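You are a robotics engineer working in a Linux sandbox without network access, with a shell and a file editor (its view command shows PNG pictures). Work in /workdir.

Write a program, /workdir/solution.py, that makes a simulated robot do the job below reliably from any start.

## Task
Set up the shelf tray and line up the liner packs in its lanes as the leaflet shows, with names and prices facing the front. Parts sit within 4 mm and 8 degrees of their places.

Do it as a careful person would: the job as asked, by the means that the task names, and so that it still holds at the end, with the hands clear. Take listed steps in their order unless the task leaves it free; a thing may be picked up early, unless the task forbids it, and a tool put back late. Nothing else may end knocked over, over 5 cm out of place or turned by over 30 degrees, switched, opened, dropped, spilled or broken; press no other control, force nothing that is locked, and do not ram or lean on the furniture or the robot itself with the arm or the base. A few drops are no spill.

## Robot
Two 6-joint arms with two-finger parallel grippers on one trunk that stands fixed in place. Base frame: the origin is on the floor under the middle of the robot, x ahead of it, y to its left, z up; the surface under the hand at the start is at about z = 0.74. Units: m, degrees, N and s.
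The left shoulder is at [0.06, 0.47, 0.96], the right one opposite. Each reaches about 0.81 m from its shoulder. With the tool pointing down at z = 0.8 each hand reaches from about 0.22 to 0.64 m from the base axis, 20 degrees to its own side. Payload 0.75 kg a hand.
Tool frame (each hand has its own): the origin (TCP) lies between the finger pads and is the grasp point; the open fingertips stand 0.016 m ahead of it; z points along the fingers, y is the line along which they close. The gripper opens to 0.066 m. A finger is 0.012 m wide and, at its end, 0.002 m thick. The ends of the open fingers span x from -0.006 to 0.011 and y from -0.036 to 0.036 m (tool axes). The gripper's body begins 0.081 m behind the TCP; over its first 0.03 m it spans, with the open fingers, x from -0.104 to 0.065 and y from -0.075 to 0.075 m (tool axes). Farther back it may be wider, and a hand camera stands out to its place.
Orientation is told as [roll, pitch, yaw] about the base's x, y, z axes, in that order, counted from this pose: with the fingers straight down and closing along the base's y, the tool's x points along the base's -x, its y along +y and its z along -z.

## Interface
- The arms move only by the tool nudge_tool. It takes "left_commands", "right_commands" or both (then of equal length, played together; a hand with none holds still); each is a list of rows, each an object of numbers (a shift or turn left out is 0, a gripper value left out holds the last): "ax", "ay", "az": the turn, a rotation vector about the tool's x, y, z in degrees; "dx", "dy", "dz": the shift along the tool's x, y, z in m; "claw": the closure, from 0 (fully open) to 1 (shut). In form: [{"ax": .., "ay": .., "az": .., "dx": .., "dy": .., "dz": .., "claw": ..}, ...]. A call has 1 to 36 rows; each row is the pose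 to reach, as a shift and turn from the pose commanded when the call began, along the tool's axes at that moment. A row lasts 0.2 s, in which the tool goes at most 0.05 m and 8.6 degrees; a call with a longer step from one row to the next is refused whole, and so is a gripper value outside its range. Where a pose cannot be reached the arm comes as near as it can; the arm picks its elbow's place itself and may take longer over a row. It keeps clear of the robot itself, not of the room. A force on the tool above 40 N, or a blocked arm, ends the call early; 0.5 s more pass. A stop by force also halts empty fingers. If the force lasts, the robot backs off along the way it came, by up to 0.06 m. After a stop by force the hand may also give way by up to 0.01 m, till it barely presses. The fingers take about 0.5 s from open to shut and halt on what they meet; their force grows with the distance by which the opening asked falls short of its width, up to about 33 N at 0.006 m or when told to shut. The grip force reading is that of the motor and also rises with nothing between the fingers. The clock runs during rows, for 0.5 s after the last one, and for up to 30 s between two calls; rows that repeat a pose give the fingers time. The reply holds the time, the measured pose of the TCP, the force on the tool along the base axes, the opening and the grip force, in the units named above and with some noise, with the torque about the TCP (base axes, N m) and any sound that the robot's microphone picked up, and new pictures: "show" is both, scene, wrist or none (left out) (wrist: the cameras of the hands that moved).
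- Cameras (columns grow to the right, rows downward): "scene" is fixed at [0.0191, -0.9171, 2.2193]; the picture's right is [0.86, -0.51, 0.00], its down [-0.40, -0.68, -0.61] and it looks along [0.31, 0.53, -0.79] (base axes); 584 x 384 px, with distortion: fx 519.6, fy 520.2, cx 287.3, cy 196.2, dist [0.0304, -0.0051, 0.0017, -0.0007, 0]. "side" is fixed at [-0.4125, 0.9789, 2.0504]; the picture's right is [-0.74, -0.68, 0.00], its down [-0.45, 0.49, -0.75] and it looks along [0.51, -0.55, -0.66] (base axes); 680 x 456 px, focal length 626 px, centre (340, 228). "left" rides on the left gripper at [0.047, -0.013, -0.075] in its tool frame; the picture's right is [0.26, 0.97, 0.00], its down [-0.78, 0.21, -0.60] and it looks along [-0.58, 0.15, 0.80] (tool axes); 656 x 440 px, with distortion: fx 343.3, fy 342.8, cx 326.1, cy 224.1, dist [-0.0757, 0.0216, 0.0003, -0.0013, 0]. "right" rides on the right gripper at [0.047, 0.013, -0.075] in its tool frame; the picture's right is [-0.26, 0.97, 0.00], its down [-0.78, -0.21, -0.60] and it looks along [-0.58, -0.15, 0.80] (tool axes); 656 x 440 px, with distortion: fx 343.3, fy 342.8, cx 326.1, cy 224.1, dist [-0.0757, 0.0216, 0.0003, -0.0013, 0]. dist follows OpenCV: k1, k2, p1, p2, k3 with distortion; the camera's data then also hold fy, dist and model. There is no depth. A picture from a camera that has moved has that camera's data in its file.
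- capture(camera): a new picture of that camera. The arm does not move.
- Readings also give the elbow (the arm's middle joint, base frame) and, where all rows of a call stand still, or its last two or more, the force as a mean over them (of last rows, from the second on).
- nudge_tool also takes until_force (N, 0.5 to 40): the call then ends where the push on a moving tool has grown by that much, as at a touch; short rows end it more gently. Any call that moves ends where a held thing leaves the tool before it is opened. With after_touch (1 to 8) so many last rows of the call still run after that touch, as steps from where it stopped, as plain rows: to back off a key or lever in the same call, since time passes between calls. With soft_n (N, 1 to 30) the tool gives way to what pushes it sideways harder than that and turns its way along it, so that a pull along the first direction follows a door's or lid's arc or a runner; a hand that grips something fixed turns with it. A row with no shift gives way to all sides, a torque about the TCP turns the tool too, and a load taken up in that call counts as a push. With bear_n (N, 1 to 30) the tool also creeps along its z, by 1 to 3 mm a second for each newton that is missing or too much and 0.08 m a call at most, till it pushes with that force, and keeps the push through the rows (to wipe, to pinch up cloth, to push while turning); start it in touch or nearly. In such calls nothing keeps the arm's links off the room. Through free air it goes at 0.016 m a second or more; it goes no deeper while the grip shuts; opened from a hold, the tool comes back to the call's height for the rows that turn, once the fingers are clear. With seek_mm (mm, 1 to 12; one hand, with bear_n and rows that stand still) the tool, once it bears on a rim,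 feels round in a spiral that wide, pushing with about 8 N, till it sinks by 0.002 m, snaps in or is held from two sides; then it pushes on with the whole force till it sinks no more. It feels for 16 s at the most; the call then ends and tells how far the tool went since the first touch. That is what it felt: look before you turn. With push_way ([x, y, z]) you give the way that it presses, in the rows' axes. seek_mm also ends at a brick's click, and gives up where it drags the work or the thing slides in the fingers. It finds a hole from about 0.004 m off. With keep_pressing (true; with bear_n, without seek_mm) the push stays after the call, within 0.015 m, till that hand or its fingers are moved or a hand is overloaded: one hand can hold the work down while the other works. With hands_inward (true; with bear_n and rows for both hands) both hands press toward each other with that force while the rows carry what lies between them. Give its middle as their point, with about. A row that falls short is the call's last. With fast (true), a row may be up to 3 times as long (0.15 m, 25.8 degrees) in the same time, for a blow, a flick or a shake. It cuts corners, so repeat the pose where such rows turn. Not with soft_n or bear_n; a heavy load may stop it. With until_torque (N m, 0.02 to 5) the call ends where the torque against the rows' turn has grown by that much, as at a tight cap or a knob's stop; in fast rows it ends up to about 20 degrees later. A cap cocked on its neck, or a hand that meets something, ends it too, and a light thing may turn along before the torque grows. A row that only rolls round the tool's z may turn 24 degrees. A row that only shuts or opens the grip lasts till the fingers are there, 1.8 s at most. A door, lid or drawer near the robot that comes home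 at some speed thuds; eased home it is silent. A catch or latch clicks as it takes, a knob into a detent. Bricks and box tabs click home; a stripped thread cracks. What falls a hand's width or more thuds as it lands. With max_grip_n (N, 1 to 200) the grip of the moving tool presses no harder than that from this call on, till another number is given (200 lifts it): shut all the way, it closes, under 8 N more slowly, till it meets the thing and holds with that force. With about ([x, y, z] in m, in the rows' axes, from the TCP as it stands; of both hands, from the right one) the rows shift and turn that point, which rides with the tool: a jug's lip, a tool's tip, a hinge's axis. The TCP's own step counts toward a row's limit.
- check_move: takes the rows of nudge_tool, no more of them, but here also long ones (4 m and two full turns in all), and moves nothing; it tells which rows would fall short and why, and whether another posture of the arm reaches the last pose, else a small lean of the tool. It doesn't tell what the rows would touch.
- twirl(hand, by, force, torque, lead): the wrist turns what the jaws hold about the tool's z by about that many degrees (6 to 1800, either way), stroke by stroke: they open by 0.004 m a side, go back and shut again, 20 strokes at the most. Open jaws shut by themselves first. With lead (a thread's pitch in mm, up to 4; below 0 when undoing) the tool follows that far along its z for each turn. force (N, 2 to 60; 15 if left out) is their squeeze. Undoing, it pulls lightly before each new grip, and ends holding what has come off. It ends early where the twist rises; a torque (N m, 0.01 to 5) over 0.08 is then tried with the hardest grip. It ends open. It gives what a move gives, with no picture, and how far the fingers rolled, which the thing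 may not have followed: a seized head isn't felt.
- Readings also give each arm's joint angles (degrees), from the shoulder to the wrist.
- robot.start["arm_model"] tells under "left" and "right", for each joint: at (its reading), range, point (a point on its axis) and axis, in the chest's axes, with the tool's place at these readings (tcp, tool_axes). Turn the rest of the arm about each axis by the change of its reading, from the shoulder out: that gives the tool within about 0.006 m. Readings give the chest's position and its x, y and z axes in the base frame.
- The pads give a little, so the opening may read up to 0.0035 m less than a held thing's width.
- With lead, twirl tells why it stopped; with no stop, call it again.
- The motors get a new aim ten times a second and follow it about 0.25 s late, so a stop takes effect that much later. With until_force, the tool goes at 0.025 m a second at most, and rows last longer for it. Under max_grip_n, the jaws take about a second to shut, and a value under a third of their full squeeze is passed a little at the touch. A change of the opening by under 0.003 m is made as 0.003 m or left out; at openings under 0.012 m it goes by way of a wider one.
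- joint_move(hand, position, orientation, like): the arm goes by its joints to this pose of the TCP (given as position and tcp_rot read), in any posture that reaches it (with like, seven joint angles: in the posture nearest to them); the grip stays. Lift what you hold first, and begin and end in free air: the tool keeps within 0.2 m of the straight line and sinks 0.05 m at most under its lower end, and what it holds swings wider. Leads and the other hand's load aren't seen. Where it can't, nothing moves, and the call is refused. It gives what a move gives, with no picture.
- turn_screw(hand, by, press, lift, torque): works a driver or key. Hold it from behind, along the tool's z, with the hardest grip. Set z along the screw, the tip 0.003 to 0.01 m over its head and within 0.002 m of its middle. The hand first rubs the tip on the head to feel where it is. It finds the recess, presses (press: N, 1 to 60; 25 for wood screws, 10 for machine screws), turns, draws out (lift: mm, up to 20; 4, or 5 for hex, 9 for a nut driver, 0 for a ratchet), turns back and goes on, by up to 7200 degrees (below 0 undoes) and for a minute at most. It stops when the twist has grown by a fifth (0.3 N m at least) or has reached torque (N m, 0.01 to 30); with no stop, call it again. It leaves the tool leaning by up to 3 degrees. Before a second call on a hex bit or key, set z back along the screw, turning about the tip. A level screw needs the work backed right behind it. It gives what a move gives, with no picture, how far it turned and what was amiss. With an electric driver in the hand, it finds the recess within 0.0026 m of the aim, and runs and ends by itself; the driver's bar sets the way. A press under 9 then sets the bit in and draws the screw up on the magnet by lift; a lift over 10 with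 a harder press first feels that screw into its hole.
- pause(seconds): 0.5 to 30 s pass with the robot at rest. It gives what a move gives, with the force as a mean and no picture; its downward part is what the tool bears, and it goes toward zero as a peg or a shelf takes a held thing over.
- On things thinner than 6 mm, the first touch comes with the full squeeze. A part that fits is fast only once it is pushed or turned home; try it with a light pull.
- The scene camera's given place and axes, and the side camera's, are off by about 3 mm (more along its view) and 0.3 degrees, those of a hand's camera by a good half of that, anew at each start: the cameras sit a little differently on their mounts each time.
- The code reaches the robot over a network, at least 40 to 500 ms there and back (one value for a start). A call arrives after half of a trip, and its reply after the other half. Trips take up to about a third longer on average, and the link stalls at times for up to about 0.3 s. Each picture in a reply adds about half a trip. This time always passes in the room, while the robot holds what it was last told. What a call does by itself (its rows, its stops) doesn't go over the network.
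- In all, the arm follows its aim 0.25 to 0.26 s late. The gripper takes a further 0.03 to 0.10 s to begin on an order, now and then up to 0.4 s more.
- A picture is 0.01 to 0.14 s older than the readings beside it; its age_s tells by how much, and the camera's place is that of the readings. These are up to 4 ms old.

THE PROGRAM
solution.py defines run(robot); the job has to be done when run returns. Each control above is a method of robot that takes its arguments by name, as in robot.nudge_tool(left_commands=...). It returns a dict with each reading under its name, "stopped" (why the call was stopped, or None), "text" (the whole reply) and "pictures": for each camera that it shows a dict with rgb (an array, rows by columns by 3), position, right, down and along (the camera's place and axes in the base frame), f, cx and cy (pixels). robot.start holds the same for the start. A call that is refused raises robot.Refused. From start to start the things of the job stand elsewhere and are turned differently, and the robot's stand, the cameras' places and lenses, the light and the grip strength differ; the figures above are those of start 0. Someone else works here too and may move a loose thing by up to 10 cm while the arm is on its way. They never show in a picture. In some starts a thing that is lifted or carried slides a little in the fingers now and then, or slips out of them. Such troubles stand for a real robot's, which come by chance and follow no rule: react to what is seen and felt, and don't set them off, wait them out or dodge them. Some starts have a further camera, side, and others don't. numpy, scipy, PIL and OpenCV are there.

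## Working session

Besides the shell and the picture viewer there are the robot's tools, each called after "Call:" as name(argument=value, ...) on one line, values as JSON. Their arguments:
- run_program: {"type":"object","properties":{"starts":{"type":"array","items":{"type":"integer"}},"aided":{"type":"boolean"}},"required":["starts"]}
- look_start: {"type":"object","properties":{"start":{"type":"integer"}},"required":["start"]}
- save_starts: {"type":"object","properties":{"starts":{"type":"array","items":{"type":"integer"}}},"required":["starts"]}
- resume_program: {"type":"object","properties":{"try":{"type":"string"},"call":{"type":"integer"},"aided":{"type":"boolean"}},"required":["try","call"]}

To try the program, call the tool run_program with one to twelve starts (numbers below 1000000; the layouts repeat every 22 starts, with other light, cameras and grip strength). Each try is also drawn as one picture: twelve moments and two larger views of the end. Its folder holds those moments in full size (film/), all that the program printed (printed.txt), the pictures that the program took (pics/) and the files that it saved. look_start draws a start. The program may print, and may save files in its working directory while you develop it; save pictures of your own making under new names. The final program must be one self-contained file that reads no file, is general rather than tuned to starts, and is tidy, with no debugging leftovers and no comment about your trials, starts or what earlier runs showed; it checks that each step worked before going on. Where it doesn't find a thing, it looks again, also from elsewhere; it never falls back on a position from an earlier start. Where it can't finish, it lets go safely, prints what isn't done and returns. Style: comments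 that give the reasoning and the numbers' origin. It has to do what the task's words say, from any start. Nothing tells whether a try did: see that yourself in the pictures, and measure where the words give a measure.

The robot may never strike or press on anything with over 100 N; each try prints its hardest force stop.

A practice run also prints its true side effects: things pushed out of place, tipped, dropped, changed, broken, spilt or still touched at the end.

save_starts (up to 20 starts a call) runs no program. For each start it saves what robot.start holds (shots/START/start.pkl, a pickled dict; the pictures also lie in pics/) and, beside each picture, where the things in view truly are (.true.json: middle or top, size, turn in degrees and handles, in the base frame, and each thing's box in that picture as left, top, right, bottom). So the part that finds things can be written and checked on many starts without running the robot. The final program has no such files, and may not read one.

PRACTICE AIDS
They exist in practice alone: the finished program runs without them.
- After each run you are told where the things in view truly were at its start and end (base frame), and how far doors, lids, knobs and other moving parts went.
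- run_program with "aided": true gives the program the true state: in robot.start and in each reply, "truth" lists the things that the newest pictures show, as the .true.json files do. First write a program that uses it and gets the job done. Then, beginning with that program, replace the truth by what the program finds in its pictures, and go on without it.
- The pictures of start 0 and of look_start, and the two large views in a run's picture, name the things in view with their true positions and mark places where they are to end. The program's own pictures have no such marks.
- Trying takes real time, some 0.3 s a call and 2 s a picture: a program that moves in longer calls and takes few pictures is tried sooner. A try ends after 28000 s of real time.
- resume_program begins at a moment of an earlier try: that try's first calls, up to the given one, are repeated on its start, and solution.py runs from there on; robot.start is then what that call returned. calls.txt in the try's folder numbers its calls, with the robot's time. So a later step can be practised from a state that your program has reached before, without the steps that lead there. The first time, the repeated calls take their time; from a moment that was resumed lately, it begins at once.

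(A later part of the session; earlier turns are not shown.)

Call:
run_program(starts=[197,189,198,199,200,201,202,203,204,205,206,207])

```text
start 197: the program ran to its end; ended at 3099 s after 1143 calls; force stops 0; side effects: none; picture: runs/070_start197/film.png
truly, at the start (base frame, m): lane divider middle [0.588, -0.11, 0.769], turned -90.0 degrees; lane divider middle [0.588, -0.16, 0.769], turned -90.0 degrees; lane divider middle [0.588, -0.21, 0.769], turned -90.0 degrees; tall back plate middle [0.588, -0.264, 0.783], turned 0.0 degrees; low front fence middle [0.588, -0.32, 0.767], turned 0.0 degrees; plain liner pack middle [0.658, 0.425, 0.778], turned -86.0 degrees; plain liner pack middle [0.658, 0.215, 0.778], turned -86.0 degrees; plain liner pack middle [0.553, 0.32, 0.778], turned -90.0 degrees; plain liner pack middle [0.448, 0.32, 0.778], turned -93.0 degrees; price ticket middle [0.418, -0.26, 0.766], turned -90.0 degrees; rose liner pack middle [0.658, 0.32, 0.778], turned -96.0 degrees; rose liner pack middle [0.553, 0.425, 0.778], turned -92.0 degrees; rose liner pack middle [0.553, 0.215, 0.778], turned -91.0 degrees; rose liner pack middle [0.448, 0.215, 0.778], turned -96.0 degrees; price ticket middle [0.418, -0.15, 0.766], turned -90.0 degrees; security tag middle [0.248, -0.64, 0.75], turned -110.0 degrees
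truly, at the end (base frame, m): lane divider middle [0.558, 0.051, 0.775], turned -90.0 degrees; lane divider middle [0.56, -0.036, 0.775], turned -90.0 degrees; lane divider middle [0.559, 0.139, 0.775], turned -90.0 degrees; tall back plate middle [0.688, 0.052, 0.789], turned 90.0 degrees; low front fence middle [0.497, -0.103, 0.77], turned 41.0 degrees; plain liner pack middle [0.529, 0.095, 0.784], turned -90.0 degrees; plain liner pack middle [0.47, 0.095, 0.784], turned -89.0 degrees; plain liner pack middle [0.589, 0.095, 0.784], turned -90.0 degrees; plain liner pack middle [0.647, 0.095, 0.784], turned -90.0 degrees; price ticket middle [0.418, -0.26, 0.766], turned -90.0 degrees; rose liner pack middle [0.471, 0.007, 0.784], turned -89.0 degrees; rose liner pack middle [0.647, 0.007, 0.784], turned -89.0 degrees; rose liner pack middle [0.588, 0.005, 0.784], turned -89.0 degrees; rose liner pack middle [0.53, 0.006, 0.784], turned -90.0 degrees; price ticket middle [0.417, -0.15, 0.766], turned -90.0 degrees; security tag middle [0.248, -0.64, 0.75], turned -110.0 degrees
Not finished: no fence is to be seen.
Not in place: fence, plain ticket, rose ticket.

start 189: the program ran to its end; ended at 1897 s after 824 calls; force stops 0; side effects: none; picture: runs/070_start189/film.png
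truly, at the start (base frame, m): lane divider middle [0.588, -0.11, 0.769], turned -90.0 degrees; lane divider middle [0.588, -0.16, 0.769], turned -90.0 degrees; lane divider middle [0.588, -0.21, 0.769], turned -90.0 degrees; tall back plate middle [0.588, -0.264, 0.783], turned 0.0 degrees; low front fence middle [0.588, -0.32, 0.767], turned 0.0 degrees; plain liner pack middle [0.658, 0.425, 0.778], turned -86.0 degrees; plain liner pack middle [0.643, 0.215, 0.778], turned 58.0 degrees; plain liner pack middle [0.553, 0.32, 0.778], turned -90.0 degrees; plain liner pack middle [0.448, 0.32, 0.778], turned -93.0 degrees; price ticket middle [0.418, -0.26, 0.766], turned -90.0 degrees; rose liner pack middle [0.658, 0.32, 0.778], turned -96.0 degrees; rose liner pack middle [0.549, 0.443, 0.778], turned 172.0 degrees; rose liner pack middle [0.553, 0.215, 0.778], turned -91.0 degrees; rose liner pack middle [0.448, 0.215, 0.778], turned -96.0 degrees; price ticket middle [0.418, -0.15, 0.766], turned -90.0 degrees; security tag middle [0.248, -0.64, 0.75], turned -110.0 degrees
truly, at the end (base frame, m): lane divider middle [0.555, 0.05, 0.775], turned -90.0 degrees; lane divider middle [0.556, 0.138, 0.775], turned -90.0 degrees; lane divider middle [0.556, -0.039, 0.775], turned -90.0 degrees; tall back plate middle [0.685, 0.05, 0.789], turned 90.0 degrees; low front fence middle [0.428, 0.05, 0.773], turned 90.0 degrees; plain liner pack middle [0.527, 0.093, 0.784], turned -89.0 degrees; plain liner pack middle [0.467, 0.095, 0.784], turned -89.0 degrees; plain liner pack middle [0.584, 0.095, 0.784], turned -89.0 degrees; plain liner pack middle [0.644, 0.093, 0.784], turned -89.0 degrees; price ticket middle [0.412, 0.093, 0.772], turned -90.0 degrees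; rose liner pack middle [0.467, 0.007, 0.784], turned -89.0 degrees; rose liner pack middle [0.527, 0.006, 0.784], turned -89.0 degrees; rose liner pack middle [0.585, 0.004, 0.784], turned -90.0 degrees; rose liner pack middle [0.645, 0.006, 0.784], turned -89.0 degrees; price ticket middle [0.412, 0.006, 0.772], turned -90.0 degrees; security tag middle [0.248, -0.64, 0.75], turned -110.0 degrees
All parts are in their places.

start 198: the program ran to its end; ended at 1992 s after 811 calls; force stops 0; side effects: none; picture: runs/070_start198/film.png
truly, at the start (base frame, m): lane divider middle [0.588, -0.11, 0.769], turned -90.0 degrees; lane divider middle [0.588, -0.16, 0.769], turned -90.0 degrees; lane divider middle [0.588, -0.21, 0.769], turned -90.0 degrees; tall back plate middle [0.588, -0.264, 0.783], turned 0.0 degrees; low front fence middle [0.588, -0.32, 0.767], turned 0.0 degrees; plain liner pack middle [0.641, 0.423, 0.778], turned -109.0 degrees; plain liner pack middle [0.658, 0.215, 0.778], turned -86.0 degrees; plain liner pack middle [0.553, 0.32, 0.778], turned -90.0 degrees; plain liner pack middle [0.434, 0.328, 0.778], turned 33.0 degrees; price ticket middle [0.418, -0.26, 0.766], turned -90.0 degrees; rose liner pack middle [0.658, 0.32, 0.778], turned -96.0 degrees; rose liner pack middle [0.553, 0.425, 0.778], turned -92.0 degrees; rose liner pack middle [0.553, 0.215, 0.778], turned -91.0 degrees; rose liner pack middle [0.448, 0.215, 0.778], turned -96.0 degrees; price ticket middle [0.418, -0.15, 0.766], turned -90.0 degrees; shelf tray middle [0.55, 0.05, 0.757], turned -90.0 degrees
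truly, at the end (base frame, m): lane divider middle [0.557, 0.049, 0.775], turned -90.0 degrees; lane divider middle [0.559, 0.137, 0.775], turned -90.0 degrees; lane divider middle [0.557, -0.039, 0.775], turned -90.0 degrees; tall back plate middle [0.687, 0.048, 0.789], turned 90.0 degrees; low front fence middle [0.43, 0.049, 0.773], turned 90.0 degrees; plain liner pack middle [0.532, 0.092, 0.784], turned -90.0 degrees; plain liner pack middle [0.469, 0.092, 0.784], turned -90.0 degrees; plain liner pack middle [0.587, 0.092, 0.784], turned -90.0 degrees; plain liner pack middle [0.646, 0.092, 0.784], turned -90.0 degrees; price ticket middle [0.414, 0.094, 0.772], turned -90.0 degrees; rose liner pack middle [0.468, 0.006, 0.784], turned -90.0 degrees; rose liner pack middle [0.645, 0.004, 0.784], turned -90.0 degrees; rose liner pack middle [0.587, 0.004, 0.784], turned -90.0 degrees; rose liner pack middle [0.528, 0.005, 0.784], turned -90.0 degrees; price ticket middle [0.414, 0.006, 0.772], turned -90.0 degrees; security tag middle [0.248, -0.64, 0.75], turned -110.0 degrees
All parts are in their places.

start 199: the program ran to its end; ended at 1955 s after 829 calls; force stops 0; side effects: none; picture: runs/070_start199/film.png
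truly, at the start (base frame, m): lane divider middle [0.588, -0.16, 0.769], turned -90.0 degrees; lane divider middle [0.588, -0.21, 0.769], turned -90.0 degrees; lane divider middle [0.588, -0.26, 0.769], turned -90.0 degrees; tall back plate middle [0.588, -0.314, 0.783], turned 0.0 degrees; low front fence middle [0.588, -0.37, 0.767], turned 0.0 degrees; plain liner pack middle [0.656, 0.391, 0.778], turned 136.0 degrees; plain liner pack middle [0.658, 0.165, 0.778], turned -86.0 degrees; plain liner pack middle [0.561, 0.28, 0.778], turned 83.0 degrees; plain liner pack middle [0.448, 0.27, 0.778], turned -93.0 degrees; price ticket middle [0.418, -0.31, 0.766], turned -90.0 degrees; rose liner pack middle [0.658, 0.27, 0.778], turned -96.0 degrees; rose liner pack middle [0.569, 0.384, 0.778], turned 87.0 degrees; rose liner pack middle [0.553, 0.165, 0.778], turned -91.0 degrees; rose liner pack middle [0.448, 0.165, 0.778], turned -96.0 degrees; price ticket middle [0.418, -0.2, 0.766], turned -90.0 degrees; shelf tray middle [0.55, 0.0, 0.757], turned -90.0 degrees
truly, at the end (base frame, m): lane divider middle [0.557, 0.088, 0.775], turned -90.0 degrees; lane divider middle [0.558, 0.001, 0.775], turned -90.0 degrees; lane divider middle [0.557, -0.087, 0.775], turned -90.0 degrees; tall back plate middle [0.687, 0.001, 0.789], turned 90.0 degrees; low front fence middle [0.43, 0.0, 0.773], turned 90.0 degrees; plain liner pack middle [0.528, 0.045, 0.784], turned -89.0 degrees; plain liner pack middle [0.469, 0.045, 0.784], turned -89.0 degrees; plain liner pack middle [0.588, 0.044, 0.784], turned -90.0 degrees; plain liner pack middle [0.645, 0.045, 0.784], turned -90.0 degrees; price ticket middle [0.414, 0.045, 0.772], turned -90.0 degrees; rose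 liner pack middle [0.469, -0.044, 0.784], turned -90.0 degrees; rose liner pack middle [0.528, -0.044, 0.784], turned -89.0 degrees; rose liner pack middle [0.586, -0.043, 0.784], turned -90.0 degrees; rose liner pack middle [0.645, -0.045, 0.784], turned -90.0 degrees; price ticket middle [0.414, -0.044, 0.772], turned -90.0 degrees; security tag middle [0.248, -0.69, 0.75], turned -110.0 degrees
All parts are in their places.

start 200: the program ran to its end; ended at 2030 s after 876 calls; force stops 1, the hardest at 40 N; side effects: none; picture: runs/070_start200/film.png
truly, at the start (base frame, m): lane divider middle [0.588, -0.16, 0.769], turned -90.0 degrees; lane divider middle [0.588, -0.21, 0.769], turned -90.0 degrees; lane divider middle [0.588, -0.26, 0.769], turned -90.0 degrees; tall back plate middle [0.588, -0.313, 0.783], turned 0.0 degrees; low front fence middle [0.588, -0.37, 0.767], turned 0.0 degrees; plain liner pack middle [0.658, 0.375, 0.778], turned -86.0 degrees; plain liner pack middle [0.666, 0.16, 0.778], turned -168.0 degrees; plain liner pack middle [0.557, 0.26, 0.778], turned 127.0 degrees; plain liner pack middle [0.461, 0.273, 0.778], turned -119.0 degrees; price ticket middle [0.418, -0.31, 0.766], turned -90.0 degrees; rose liner pack middle [0.658, 0.27, 0.778], turned -96.0 degrees; rose liner pack middle [0.57, 0.392, 0.778], turned 134.0 degrees; rose liner pack middle [0.553, 0.165, 0.778], turned -91.0 degrees; rose liner pack middle [0.448, 0.165, 0.778], turned -96.0 degrees; price ticket middle [0.418, -0.2, 0.766], turned -90.0 degrees; shelf tray middle [0.55, 0.0, 0.757], turned -90.0 degrees
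truly, at the end (base frame, m): lane divider middle [0.552, 0.088, 0.775], turned -90.0 degrees; lane divider middle [0.551, 0.001, 0.775], turned -90.0 degrees; lane divider middle [0.552, -0.087, 0.775], turned -90.0 degrees; tall back plate middle [0.682, 0.001, 0.789], turned 90.0 degrees; low front fence middle [0.424, 0.0, 0.773], turned 90.0 degrees; plain liner pack middle [0.522, 0.045, 0.784], turned -90.0 degrees; plain liner pack middle [0.465, 0.045, 0.784], turned -89.0 degrees; plain liner pack middle [0.58, 0.045, 0.784], turned -89.0 degrees; plain liner pack middle [0.639, 0.043, 0.784], turned -89.0 degrees; price ticket middle [0.408, 0.045, 0.772], turned -90.0 degrees; rose liner pack middle [0.464, -0.044, 0.784], turned -90.0 degrees; rose liner pack middle [0.581, -0.044, 0.784], turned -90.0 degrees; rose liner pack middle [0.522, -0.043, 0.784], turned -90.0 degrees; rose liner pack middle [0.641, -0.043, 0.784], turned -90.0 degrees; price ticket middle [0.408, -0.044, 0.772], turned -90.0 degrees; security tag middle [0.248, -0.69, 0.75], turned -110.0 degrees
All parts are in their places.

start 201: the program ran to its end; ended at 2462 s after 1078 calls; force stops 0; side effects: none; picture: runs/070_start201/film.png
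truly, at the start (base frame, m): lane divider middle [0.588, -0.16, 0.769], turned -90.0 degrees; lane divider middle [0.588, -0.21, 0.769], turned -90.0 degrees; lane divider middle [0.588, -0.26, 0.769], turned -90.0 degrees; tall back plate middle [0.588, -0.314, 0.783], turned 0.0 degrees; low front fence middle [0.588, -0.37, 0.767], turned 0.0 degrees; plain liner pack middle [0.658, 0.375, 0.778], turned -86.0 degrees; plain liner pack middle [0.658, 0.165, 0.778], turned -86.0 degrees; plain liner pack middle [0.553, 0.27, 0.778], turned -90.0 degrees; plain liner pack middle [0.448, 0.27, 0.778], turned -93.0 degrees; price ticket middle [0.418, -0.31, 0.766], turned -90.0 degrees; rose liner pack middle [0.658, 0.27, 0.778], turned -96.0 degrees; rose liner pack middle [0.553, 0.375, 0.778], turned -92.0 degrees; rose liner pack middle [0.552, 0.145, 0.778], turned 173.0 degrees; rose liner pack middle [0.448, 0.165, 0.778], turned -96.0 degrees; price ticket middle [0.418, -0.2, 0.766], turned -90.0 degrees; shelf tray middle [0.55, 0.0, 0.757], turned -90.0 degrees
truly, at the end (base frame, m): lane divider middle [0.56, 0.086, 0.775], turned -91.0 degrees; lane divider middle [0.558, -0.002, 0.775], turned -91.0 degrees; lane divider middle [0.556, -0.09, 0.775], turned -91.0 degrees; tall back plate middle [0.687, -0.005, 0.789], turned 89.0 degrees; low front fence middle [0.43, -0.001, 0.773], turned 89.0 degrees; plain liner pack middle [0.529, 0.042, 0.784], turned -90.0 degrees; plain liner pack middle [0.47, 0.044, 0.784], turned -90.0 degrees; plain liner pack middle [0.647, 0.04, 0.784], turned -90.0 degrees; plain liner pack middle [0.586, 0.041, 0.784], turned -90.0 degrees; price ticket middle [0.415, 0.045, 0.772], turned -91.0 degrees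; rose liner pack middle [0.528, -0.045, 0.784], turned -91.0 degrees; rose liner pack middle [0.644, -0.047, 0.784], turned -91.0 degrees; rose liner pack middle [0.472, -0.046, 0.784], turned -91.0 degrees; rose liner pack middle [0.585, -0.048, 0.784], turned -91.0 degrees; price ticket middle [0.414, -0.044, 0.772], turned -91.0 degrees; security tag middle [0.248, -0.69, 0.75], turned -110.0 degrees
All parts are in their places.

start 202: the program ran to its end; ended at 2251 s after 807 calls; force stops 0; side effects: none; picture: runs/070_start202/film.png
truly, at the start (base frame, m): lane divider middle [0.588, -0.11, 0.769], turned -90.0 degrees; lane divider middle [0.588, -0.16, 0.769], turned -90.0 degrees; lane divider middle [0.588, -0.21, 0.769], turned -90.0 degrees; tall back plate middle [0.588, -0.264, 0.783], turned 0.0 degrees; low front fence middle [0.588, -0.32, 0.767], turned 0.0 degrees; plain liner pack middle [0.658, 0.425, 0.778], turned -86.0 degrees; plain liner pack middle [0.632, 0.226, 0.778], turned -176.0 degrees; plain liner pack middle [0.568, 0.319, 0.778], turned -156.0 degrees; plain liner pack middle [0.434, 0.328, 0.778], turned -120.0 degrees; price ticket middle [0.418, -0.26, 0.766], turned -90.0 degrees; rose liner pack middle [0.658, 0.32, 0.778], turned -96.0 degrees; rose liner pack middle [0.542, 0.444, 0.778], turned -37.0 degrees; rose liner pack middle [0.553, 0.215, 0.778], turned -91.0 degrees; rose liner pack middle [0.448, 0.215, 0.778], turned -96.0 degrees; price ticket middle [0.418, -0.15, 0.766], turned -90.0 degrees; shelf tray middle [0.55, 0.05, 0.757], turned -90.0 degrees
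truly, at the end (base frame, m): lane divider middle [0.558, 0.049, 0.775], turned -90.0 degrees; lane divider middle [0.559, -0.039, 0.775], turned -90.0 degrees; lane divider middle [0.559, 0.136, 0.775], turned -90.0 degrees; tall back plate middle [0.688, 0.048, 0.789], turned 90.0 degrees; low front fence middle [0.431, 0.048, 0.773], turned 90.0 degrees; plain liner pack middle [0.53, 0.094, 0.784], turned -90.0 degrees; plain liner pack middle [0.472, 0.093, 0.784], turned -89.0 degrees; plain liner pack middle [0.588, 0.091, 0.784], turned -90.0 degrees; plain liner pack middle [0.647, 0.093, 0.784], turned -90.0 degrees; price ticket middle [0.416, 0.094, 0.772], turned -90.0 degrees; rose liner pack middle [0.471, 0.004, 0.784], turned -90.0 degrees; rose liner pack middle [0.531, 0.004, 0.784], turned -90.0 degrees; rose liner pack middle [0.646, 0.004, 0.784], turned -90.0 degrees; rose liner pack middle [0.587, 0.005, 0.784], turned -89.0 degrees; price ticket middle [0.415, 0.005, 0.772], turned -90.0 degrees; security tag middle [0.248, -0.64, 0.75], turned -110.0 degrees
All parts are in their places.

start 203: the program ran to its end; ended at 1795 s after 779 calls; force stops 0; side effects: none; picture: runs/070_start203/film.png
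truly, at the start (base frame, m): lane divider middle [0.588, -0.11, 0.769], turned -90.0 degrees; lane divider middle [0.588, -0.16, 0.769], turned -90.0 degrees; lane divider middle [0.588, -0.21, 0.769], turned -90.0 degrees; tall back plate middle [0.588, -0.264, 0.783], turned 0.0 degrees; low front fence middle [0.588, -0.32, 0.767], turned 0.0 degrees; plain liner pack middle [0.658, 0.425, 0.778], turned -86.0 degrees; plain liner pack middle [0.64, 0.22, 0.778], turned 49.0 degrees; plain liner pack middle [0.553, 0.329, 0.778], turned -44.0 degrees; plain liner pack middle [0.448, 0.32, 0.778], turned -93.0 degrees; price ticket middle [0.418, -0.26, 0.766], turned -90.0 degrees; rose liner pack middle [0.675, 0.312, 0.778], turned -169.0 degrees; rose liner pack middle [0.553, 0.425, 0.778], turned -92.0 degrees; rose liner pack middle [0.553, 0.215, 0.778], turned -91.0 degrees; rose liner pack middle [0.448, 0.215, 0.778], turned -96.0 degrees; price ticket middle [0.418, -0.15, 0.766], turned -90.0 degrees; shelf tray middle [0.55, 0.05, 0.757], turned -90.0 degrees
truly, at the end (base frame, m): lane divider middle [0.558, 0.048, 0.775], turned -91.0 degrees; lane divider middle [0.558, -0.04, 0.775], turned -91.0 degrees; lane divider middle [0.56, 0.137, 0.775], turned -91.0 degrees; tall back plate middle [0.688, 0.046, 0.789], turned 89.0 degrees; low front fence middle [0.431, 0.048, 0.773], turned 89.0 degrees; plain liner pack middle [0.529, 0.092, 0.784], turned -90.0 degrees; plain liner pack middle [0.471, 0.092, 0.784], turned -90.0 degrees; plain liner pack middle [0.588, 0.092, 0.784], turned -90.0 degrees; plain liner pack middle [0.646, 0.091, 0.784], turned -90.0 degrees; price ticket middle [0.415, 0.094, 0.772], turned -90.0 degrees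; rose liner pack middle [0.47, 0.004, 0.784], turned -90.0 degrees; rose liner pack middle [0.645, 0.004, 0.784], turned -90.0 degrees; rose liner pack middle [0.53, 0.004, 0.784], turned -90.0 degrees; rose liner pack middle [0.587, 0.002, 0.784], turned -90.0 degrees; price ticket middle [0.415, 0.006, 0.772], turned -91.0 degrees; security tag middle [0.248, -0.64, 0.75], turned -110.0 degrees
All parts are in their places.

start 204: the program ran to its end; ended at 1887 s after 791 calls; force stops 0; side effects: none; picture: runs/070_start204/film.png
truly, at the start (base frame, m): lane divider middle [0.588, -0.11, 0.769], turned -90.0 degrees; lane divider middle [0.588, -0.16, 0.769], turned -90.0 degrees; lane divider middle [0.588, -0.21, 0.769], turned -90.0 degrees; tall back plate middle [0.588, -0.264, 0.783], turned 0.0 degrees; low front fence middle [0.588, -0.32, 0.767], turned 0.0 degrees; plain liner pack middle [0.658, 0.425, 0.778], turned -86.0 degrees; plain liner pack middle [0.658, 0.215, 0.778], turned -86.0 degrees; plain liner pack middle [0.553, 0.32, 0.778], turned -90.0 degrees; plain liner pack middle [0.448, 0.32, 0.778], turned -93.0 degrees; price ticket middle [0.418, -0.26, 0.766], turned -90.0 degrees; rose liner pack middle [0.658, 0.32, 0.778], turned -96.0 degrees; rose liner pack middle [0.553, 0.425, 0.778], turned -92.0 degrees; rose liner pack middle [0.572, 0.226, 0.778], turned -149.0 degrees; rose liner pack middle [0.448, 0.215, 0.778], turned -96.0 degrees; price ticket middle [0.418, -0.15, 0.766], turned -90.0 degrees
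truly, at the end (base frame, m): lane divider middle [0.559, 0.05, 0.775], turned -90.0 degrees; lane divider middle [0.559, -0.038, 0.775], turned -90.0 degrees; lane divider middle [0.559, 0.138, 0.775], turned -90.0 degrees; tall back plate middle [0.687, 0.049, 0.789], turned 90.0 degrees; low front fence middle [0.43, 0.049, 0.773], turned 90.0 degrees; plain liner pack middle [0.529, 0.091, 0.784], turned -89.0 degrees; plain liner pack middle [0.469, 0.094, 0.784], turned -89.0 degrees; plain liner pack middle [0.647, 0.094, 0.784], turned -89.0 degrees; plain liner pack middle [0.587, 0.095, 0.784], turned -89.0 degrees; price ticket middle [0.414, 0.093, 0.772], turned -90.0 degrees; rose liner pack middle [0.469, 0.005, 0.784], turned -89.0 degrees; rose liner pack middle [0.646, 0.004, 0.784], turned -90.0 degrees; rose liner pack middle [0.531, 0.005, 0.784], turned -90.0 degrees; rose liner pack middle [0.589, 0.005, 0.784], turned -90.0 degrees; price ticket middle [0.414, 0.006, 0.772], turned -90.0 degrees; security tag middle [0.248, -0.64, 0.75], turned -110.0 degrees
All parts are in their places.

start 205: the program ran to its end; ended at 1892 s after 832 calls; force stops 0; side effects: none; picture: runs/070_start205/film.png
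truly, at the start (base frame, m): lane divider middle [0.588, -0.11, 0.769], turned -90.0 degrees; lane divider middle [0.588, -0.16, 0.769], turned -90.0 degrees; lane divider middle [0.588, -0.21, 0.769], turned -90.0 degrees; tall back plate middle [0.588, -0.263, 0.783], turned 0.0 degrees; low front fence middle [0.588, -0.32, 0.767], turned 0.0 degrees; plain liner pack middle [0.658, 0.425, 0.778], turned -86.0 degrees; plain liner pack middle [0.645, 0.198, 0.778], turned 9.0 degrees; plain liner pack middle [0.553, 0.32, 0.778], turned -90.0 degrees; plain liner pack middle [0.448, 0.32, 0.778], turned -93.0 degrees; price ticket middle [0.418, -0.26, 0.766], turned -90.0 degrees; rose liner pack middle [0.658, 0.32, 0.778], turned -96.0 degrees; rose liner pack middle [0.55, 0.444, 0.778], turned 5.0 degrees; rose liner pack middle [0.553, 0.215, 0.778], turned -91.0 degrees; rose liner pack middle [0.448, 0.215, 0.778], turned -96.0 degrees; price ticket middle [0.418, -0.15, 0.766], turned -90.0 degrees; shelf tray middle [0.55, 0.05, 0.757], turned -90.0 degrees
truly, at the end (base frame, m): lane divider middle [0.559, 0.048, 0.775], turned -90.0 degrees; lane divider middle [0.559, 0.136, 0.775], turned 90.0 degrees; lane divider middle [0.558, -0.04, 0.775], turned -90.0 degrees; tall back plate middle [0.689, 0.048, 0.789], turned 90.0 degrees; low front fence middle [0.431, 0.049, 0.773], turned 90.0 degrees; plain liner pack middle [0.47, 0.092, 0.784], turned -90.0 degrees; plain liner pack middle [0.529, 0.093, 0.784], turned -90.0 degrees; plain liner pack middle [0.587, 0.093, 0.784], turned -90.0 degrees; plain liner pack middle [0.646, 0.091, 0.784], turned -90.0 degrees; price ticket middle [0.416, 0.094, 0.772], turned -91.0 degrees; rose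 liner pack middle [0.47, 0.004, 0.784], turned -90.0 degrees; rose liner pack middle [0.53, 0.004, 0.784], turned -90.0 degrees; rose liner pack middle [0.647, 0.002, 0.784], turned -90.0 degrees; rose liner pack middle [0.589, 0.002, 0.784], turned -90.0 degrees; price ticket middle [0.415, 0.006, 0.772], turned -90.0 degrees; security tag middle [0.248, -0.64, 0.75], turned -110.0 degrees
All parts are in their places.

start 206: the program ran to its end; ended at 1904 s after 762 calls; force stops 0; side effects: none; picture: runs/070_start206/film.png
truly, at the start (base frame, m): lane divider middle [0.588, -0.11, 0.769], turned -90.0 degrees; lane divider middle [0.588, -0.16, 0.769], turned -90.0 degrees; lane divider middle [0.588, -0.21, 0.769], turned -90.0 degrees; tall back plate middle [0.588, -0.264, 0.783], turned 0.0 degrees; low front fence middle [0.588, -0.32, 0.767], turned 0.0 degrees; plain liner pack middle [0.657, 0.414, 0.778], turned -101.0 degrees; plain liner pack middle [0.658, 0.215, 0.778], turned -86.0 degrees; plain liner pack middle [0.54, 0.328, 0.778], turned 13.0 degrees; plain liner pack middle [0.448, 0.32, 0.778], turned -93.0 degrees; price ticket middle [0.418, -0.26, 0.766], turned -90.0 degrees; rose liner pack middle [0.658, 0.32, 0.778], turned -96.0 degrees; rose liner pack middle [0.553, 0.425, 0.778], turned -92.0 degrees; rose liner pack middle [0.553, 0.215, 0.778], turned -91.0 degrees; rose liner pack middle [0.448, 0.215, 0.778], turned -96.0 degrees; price ticket middle [0.418, -0.15, 0.766], turned -90.0 degrees; shelf tray middle [0.55, 0.05, 0.757], turned -90.0 degrees
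truly, at the end (base frame, m): lane divider middle [0.559, -0.039, 0.775], turned -90.0 degrees; lane divider middle [0.558, 0.049, 0.775], turned -90.0 degrees; lane divider middle [0.558, 0.138, 0.775], turned -90.0 degrees; tall back plate middle [0.688, 0.049, 0.789], turned 90.0 degrees; low front fence middle [0.43, 0.048, 0.773], turned 90.0 degrees; plain liner pack middle [0.527, 0.092, 0.784], turned -89.0 degrees; plain liner pack middle [0.469, 0.094, 0.784], turned -89.0 degrees; plain liner pack middle [0.587, 0.095, 0.784], turned -89.0 degrees; plain liner pack middle [0.647, 0.093, 0.784], turned -89.0 degrees; price ticket middle [0.414, 0.093, 0.772], turned -89.0 degrees; rose liner pack middle [0.471, 0.003, 0.784], turned -90.0 degrees; rose liner pack middle [0.528, 0.004, 0.784], turned -90.0 degrees; rose liner pack middle [0.646, 0.005, 0.784], turned -90.0 degrees; rose liner pack middle [0.589, 0.004, 0.784], turned -90.0 degrees; price ticket middle [0.415, 0.004, 0.772], turned -90.0 degrees; security tag middle [0.248, -0.64, 0.75], turned -110.0 degrees
All parts are in their places.

start 207: the program ran to its end; ended at 2452 s after 992 calls; force stops 0; side effects: none; picture: runs/070_start207/film.png
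truly, at the start (base frame, m): lane divider middle [0.588, -0.11, 0.769], turned -90.0 degrees; lane divider middle [0.588, -0.16, 0.769], turned -90.0 degrees; lane divider middle [0.588, -0.21, 0.769], turned -90.0 degrees; tall back plate middle [0.588, -0.264, 0.783], turned 0.0 degrees; low front fence middle [0.588, -0.32, 0.767], turned 0.0 degrees; plain liner pack middle [0.658, 0.425, 0.778], turned -86.0 degrees; plain liner pack middle [0.633, 0.197, 0.778], turned -174.0 degrees; plain liner pack middle [0.553, 0.32, 0.778], turned -90.0 degrees; plain liner pack middle [0.448, 0.32, 0.778], turned -93.0 degrees; price ticket middle [0.418, -0.26, 0.766], turned -90.0 degrees; rose liner pack middle [0.647, 0.301, 0.778], turned -177.0 degrees; rose liner pack middle [0.553, 0.425, 0.778], turned -92.0 degrees; rose liner pack middle [0.553, 0.215, 0.778], turned -91.0 degrees; rose liner pack middle [0.448, 0.215, 0.778], turned -96.0 degrees; price ticket middle [0.418, -0.15, 0.766], turned -90.0 degrees; security tag middle [0.248, -0.64, 0.75], turned -110.0 degrees
truly, at the end (base frame, m): lane divider middle [0.557, 0.05, 0.775], turned -90.0 degrees; lane divider middle [0.557, -0.038, 0.775], turned -90.0 degrees; lane divider middle [0.556, 0.139, 0.775], turned -90.0 degrees; tall back plate middle [0.686, 0.05, 0.789], turned 90.0 degrees; low front fence middle [0.428, 0.049, 0.773], turned 90.0 degrees; plain liner pack middle [0.585, 0.093, 0.784], turned -89.0 degrees; plain liner pack middle [0.526, 0.094, 0.784], turned -90.0 degrees; plain liner pack middle [0.645, 0.093, 0.784], turned -90.0 degrees; plain liner pack middle [0.467, 0.094, 0.784], turned -90.0 degrees; price ticket middle [0.412, 0.093, 0.772], turned -90.0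 degrees; rose liner pack middle [0.467, 0.005, 0.784], turned -90.0 degrees; rose liner pack middle [0.585, 0.006, 0.784], turned -90.0 degrees; rose liner pack middle [0.643, 0.005, 0.784], turned -89.0 degrees; rose liner pack middle [0.526, 0.006, 0.784], turned -90.0 degrees; price ticket middle [0.412, 0.006, 0.772], turned -90.0 degrees; security tag middle [0.248, -0.64, 0.75], turned -110.0 degrees
All parts are in their places.
```

View /workdir/runs/070_start197/film.png

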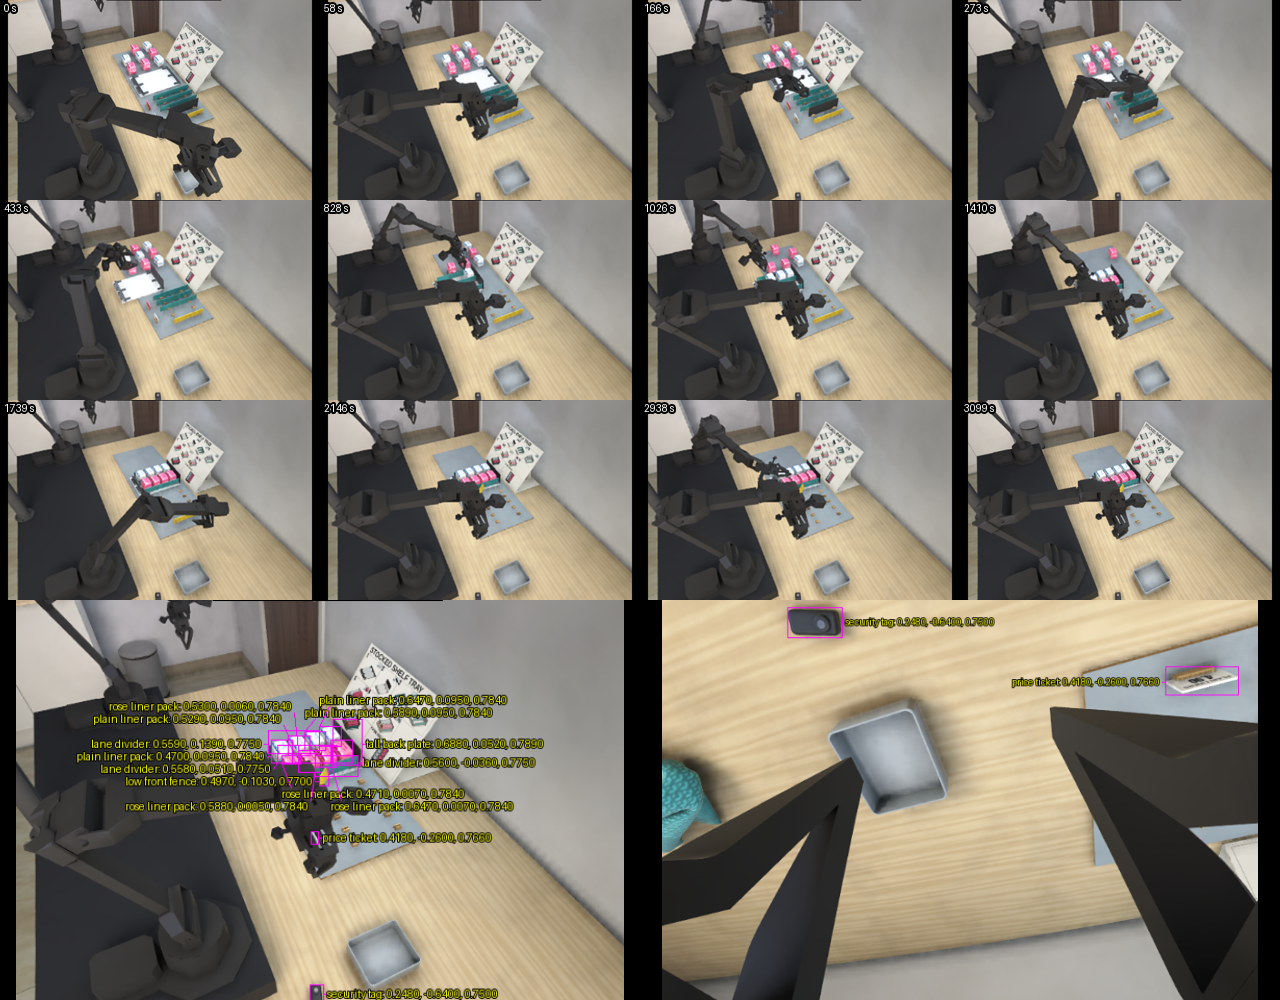

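View /workdir/runs/070_start198/film.png

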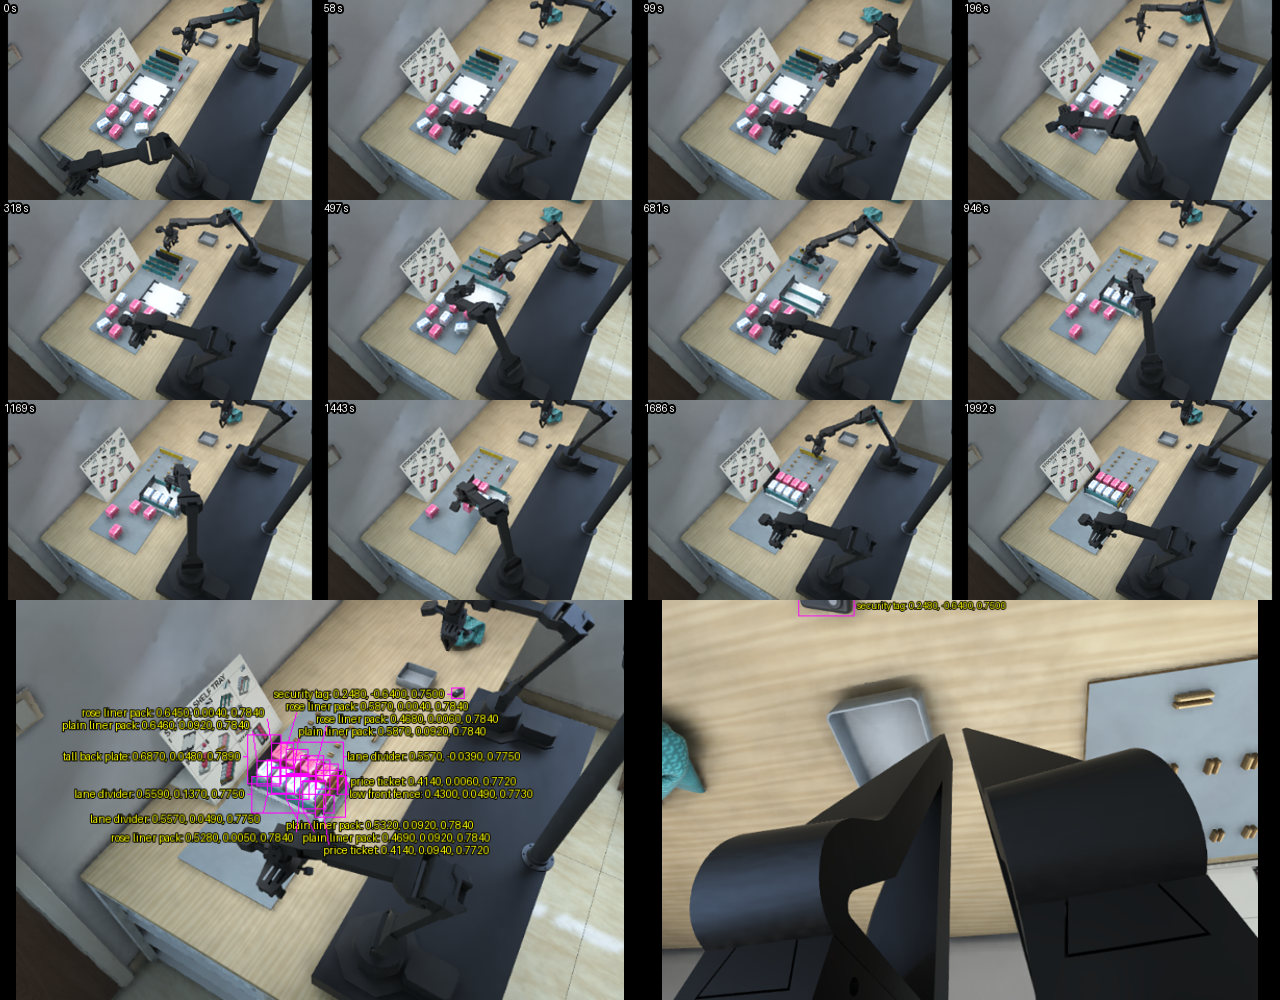

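```bash
cd /workdir; grep -n joint_move runs/070_start197/calls.txt | head -20; echo; grep -n joint_move runs/070_start200/calls.txt; for d in runs/070_*; do echo $d $(grep -c joint_move $d/calls.txt); done
```

```text
1:1 1.8 s joint_move
2:2 3.5 s joint_move
717:717 1763.8 s joint_move

1:1 2.0 s joint_move
2:2 4.0 s joint_move
734:734 1718.3 s joint_move
runs/070_start189 3
runs/070_start197 3
runs/070_start198 2
runs/070_start199 2
runs/070_start200 3
runs/070_start201 2
runs/070_start202 2
runs/070_start203 2
runs/070_start204 4
runs/070_start205 7
runs/070_start206 2
runs/070_start207 3
```

```bash
cd /workdir && md5sum solution.py old/solution_070.py && wc -l solution.py && ls -d */ | head -30 && ls tries 2>/dev/null | tail -15
```

```text
23a8963f8f2f180ae11918f59ec41786  solution.py
23a8963f8f2f180ae11918f59ec41786  old/solution_070.py
2137 solution.py
dev/
old/
pics/
runs/
shots/
src/
start0/
v/
```

```bash
cd /workdir && d=$(find . -maxdepth 3 -type d -name '070_start197' | head -1); echo $d; ls $d; cat $d/printed.txt | tail -30; sed -n 700,730p $d/calls.txt | cut -c1-220
```

```text
./runs/070_start197
calls.txt
film
film.png
pics
printed.txt
solution.py
Not finished: no fence is to be seen.
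Not in place: fence, plain ticket, rose ticket.
700 1722.7 s capture
701 1724.1 s nudge_tool
702 1725.9 s nudge_tool
703 1728.7 s nudge_tool
704 1728.9 s capture
705 1735.2 s nudge_tool
706 1739.5 s nudge_tool
707 1739.8 s capture
708 1743.5 s nudge_tool
709 1744.9 s nudge_tool
710 1747.5 s nudge_tool
711 1749.9 s nudge_tool
712 1751.6 s nudge_tool
713 1754.0 s nudge_tool
714 1756.5 s nudge_tool
715 1760.8 s nudge_tool
716 1762.8 s nudge_tool
717 1763.8 s joint_move
718 1767.4 s nudge_tool
719 1767.6 s capture
720 1770.4 s nudge_tool
721 1770.7 s capture
722 1774.9 s nudge_tool
723 1775.2 s capture
724 1779.6 s nudge_tool
725 1779.8 s capture
726 1784.4 s nudge_tool
727 1784.7 s capture
728 1792.9 s nudge_tool
729 1795.1 s nudge_tool
730 1795.4 s capture
```

```bash
cd /workdir && cat > solution.py <<'EOF'
def run(robot):
    print(robot.start.get("stopped"))
    print(robot.start.get("text"))
EOF
```

```text
(no output)
```

Call:
resume_program(try="070_start197", call=716)

```text
start 197: the program ran to its end; ended at 1763 s after 0 calls; force stops 0; side effects: none; picture: runs/071_start197/film.png
truly, at the start (base frame, m): lane divider middle [0.588, -0.11, 0.769], turned -90.0 degrees; lane divider middle [0.588, -0.16, 0.769], turned -90.0 degrees; lane divider middle [0.588, -0.21, 0.769], turned -90.0 degrees; tall back plate middle [0.588, -0.264, 0.783], turned 0.0 degrees; low front fence middle [0.588, -0.32, 0.767], turned 0.0 degrees; plain liner pack middle [0.658, 0.425, 0.778], turned -86.0 degrees; plain liner pack middle [0.658, 0.215, 0.778], turned -86.0 degrees; plain liner pack middle [0.553, 0.32, 0.778], turned -90.0 degrees; plain liner pack middle [0.448, 0.32, 0.778], turned -93.0 degrees; price ticket middle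 [0.418, -0.26, 0.766], turned -90.0 degrees; rose liner pack middle [0.658, 0.32, 0.778], turned -96.0 degrees; rose liner pack middle [0.553, 0.425, 0.778], turned -92.0 degrees; rose liner pack middle [0.553, 0.215, 0.778], turned -91.0 degrees; rose liner pack middle [0.448, 0.215, 0.778], turned -96.0 degrees; price ticket middle [0.418, -0.15, 0.766], turned -90.0 degrees; security tag middle [0.248, -0.64, 0.75], turned -110.0 degrees
truly, at the end (base frame, m): lane divider middle [0.558, 0.051, 0.775], turned -90.0 degrees; lane divider middle [0.56, -0.036, 0.775], turned -90.0 degrees; lane divider middle [0.559, 0.139, 0.775], turned -90.0 degrees; tall back plate middle [0.688, 0.052, 0.789], turned 90.0 degrees; low front fence middle [0.497, -0.103, 0.77], turned 41.0 degrees; plain liner pack middle [0.529, 0.095, 0.784], turned -90.0 degrees; plain liner pack middle [0.47, 0.095, 0.784], turned -89.0 degrees; plain liner pack middle [0.589, 0.095, 0.784], turned -90.0 degrees; plain liner pack middle [0.647, 0.095, 0.784], turned -90.0 degrees; price ticket middle [0.418, -0.26, 0.766], turned -90.0 degrees; rose liner pack middle [0.471, 0.007, 0.784], turned -89.0 degrees; rose liner pack middle [0.647, 0.007, 0.784], turned -89.0 degrees; rose liner pack middle [0.588, 0.005, 0.784], turned -89.0 degrees; rose liner pack middle [0.53, 0.006, 0.784], turned -90.0 degrees; price ticket middle [0.417, -0.15, 0.766], turned -90.0 degrees; shelf tray middle [0.551, 0.051, 0.757], turned -90.0 degrees
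None
time: 1762.8
left_position: [0.3018, 0.501, 1.0311]
left_tcp_rot: [0.1, -0.2, 0.0]
left_force: [-0.1, -0.1, 0.7]
left_mean force: [0.94, 0.13, 2.0]
left_torque: [-0.02, 0.24, -0.01]
left_finger_gap: 0.0659
left_grasp_force: 0.1
left_joint angles: [-7.3, -21.7, 0.0, 117.4, 0.0, 84.1, -7.3]
left_elbow: [0.0052, 0.4629, 1.261]
right_position: [0.4851, -0.0987, 0.8787]
right_tcp_rot: [-2.7, -10.9, 65.1]
right_force: [-0.1, 1.8, 0.7]
right_mean force: [2.48, 2.42, 0.51]
right_torque: [-0.04, -0.07, -0.01]
right_finger_gap: 0.0659
right_grasp_force: 0.1
right_joint angles: [40.4, 39.5, 0.0, 65.7, 2.2, 63.8, -25.3]
right_elbow: [0.24, -0.316, 1.154]
right joints allow a turn about the tool's z of: [200.0, -150.0]
chest position: [-0.0001, -0.0001, 0.96]
chest axes: [[1.0, 0.0, 0.0], [0.0, 1.0, 0.0], [0.0, 0.0, 1.0]]
```

```bash
cd /workdir && cp old/solution_070.py solution.py && md5sum solution.py
```

```text
23a8963f8f2f180ae11918f59ec41786  solution.py
```

```bash
cd /workdir && md5sum solution.py old/solution_070.py && ls src && sed -n 690,720p runs/070_start197/calls.txt && ls runs/070_start197/pics | awk -F_ '$1>=690 && $1<=740' | grep png | tr '\n' ' '; ls runs/070_start197/film
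```

```text
23a8963f8f2f180ae11918f59ec41786  solution.py
23a8963f8f2f180ae11918f59ec41786  old/solution_070.py
a_geo.py
b_shape.py
c_models.py
d_fit.py
e_find.py
f_arm.py
g_job.py
690 1708.4 s nudge_tool
691 1708.7 s capture
692 1712.7 s nudge_tool
693 1713.0 s capture
694 1715.4 s nudge_tool
695 1717.6 s nudge_tool
696 1717.8 s capture
697 1720.0 s nudge_tool
698 1720.3 s capture
699 1722.5 s nudge_tool
700 1722.7 s capture
701 1724.1 s nudge_tool
702 1725.9 s nudge_tool
703 1728.7 s nudge_tool
704 1728.9 s capture
705 1735.2 s nudge_tool
706 1739.5 s nudge_tool
707 1739.8 s capture
708 1743.5 s nudge_tool
709 1744.9 s nudge_tool
710 1747.5 s nudge_tool
711 1749.9 s nudge_tool
712 1751.6 s nudge_tool
713 1754.0 s nudge_tool
714 1756.5 s nudge_tool
715 1760.8 s nudge_tool
716 1762.8 s nudge_tool
717 1763.8 s joint_move
718 1767.4 s nudge_tool
719 1767.6 s capture
720 1770.4 s nudge_tool
692_left.png 703_left.png 705_left.png 707_left.png 709_left.png 711_left.png 713_left.png 715_left.png 717_left.png 719_left.png 721_left.png 725_left.png 727_left.png 729_left.png 731_left.png 733_left.png 735_left.png 737_left.png 739_left.png 00_0s.png
01_58s.png
02_166s.png
03_273s.png
04_433s.png
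05_828s.png
06_1026s.png
07_1410s.png
08_1739s.png
09_2146s.png
10_2938s.png
11_3099s.png
```

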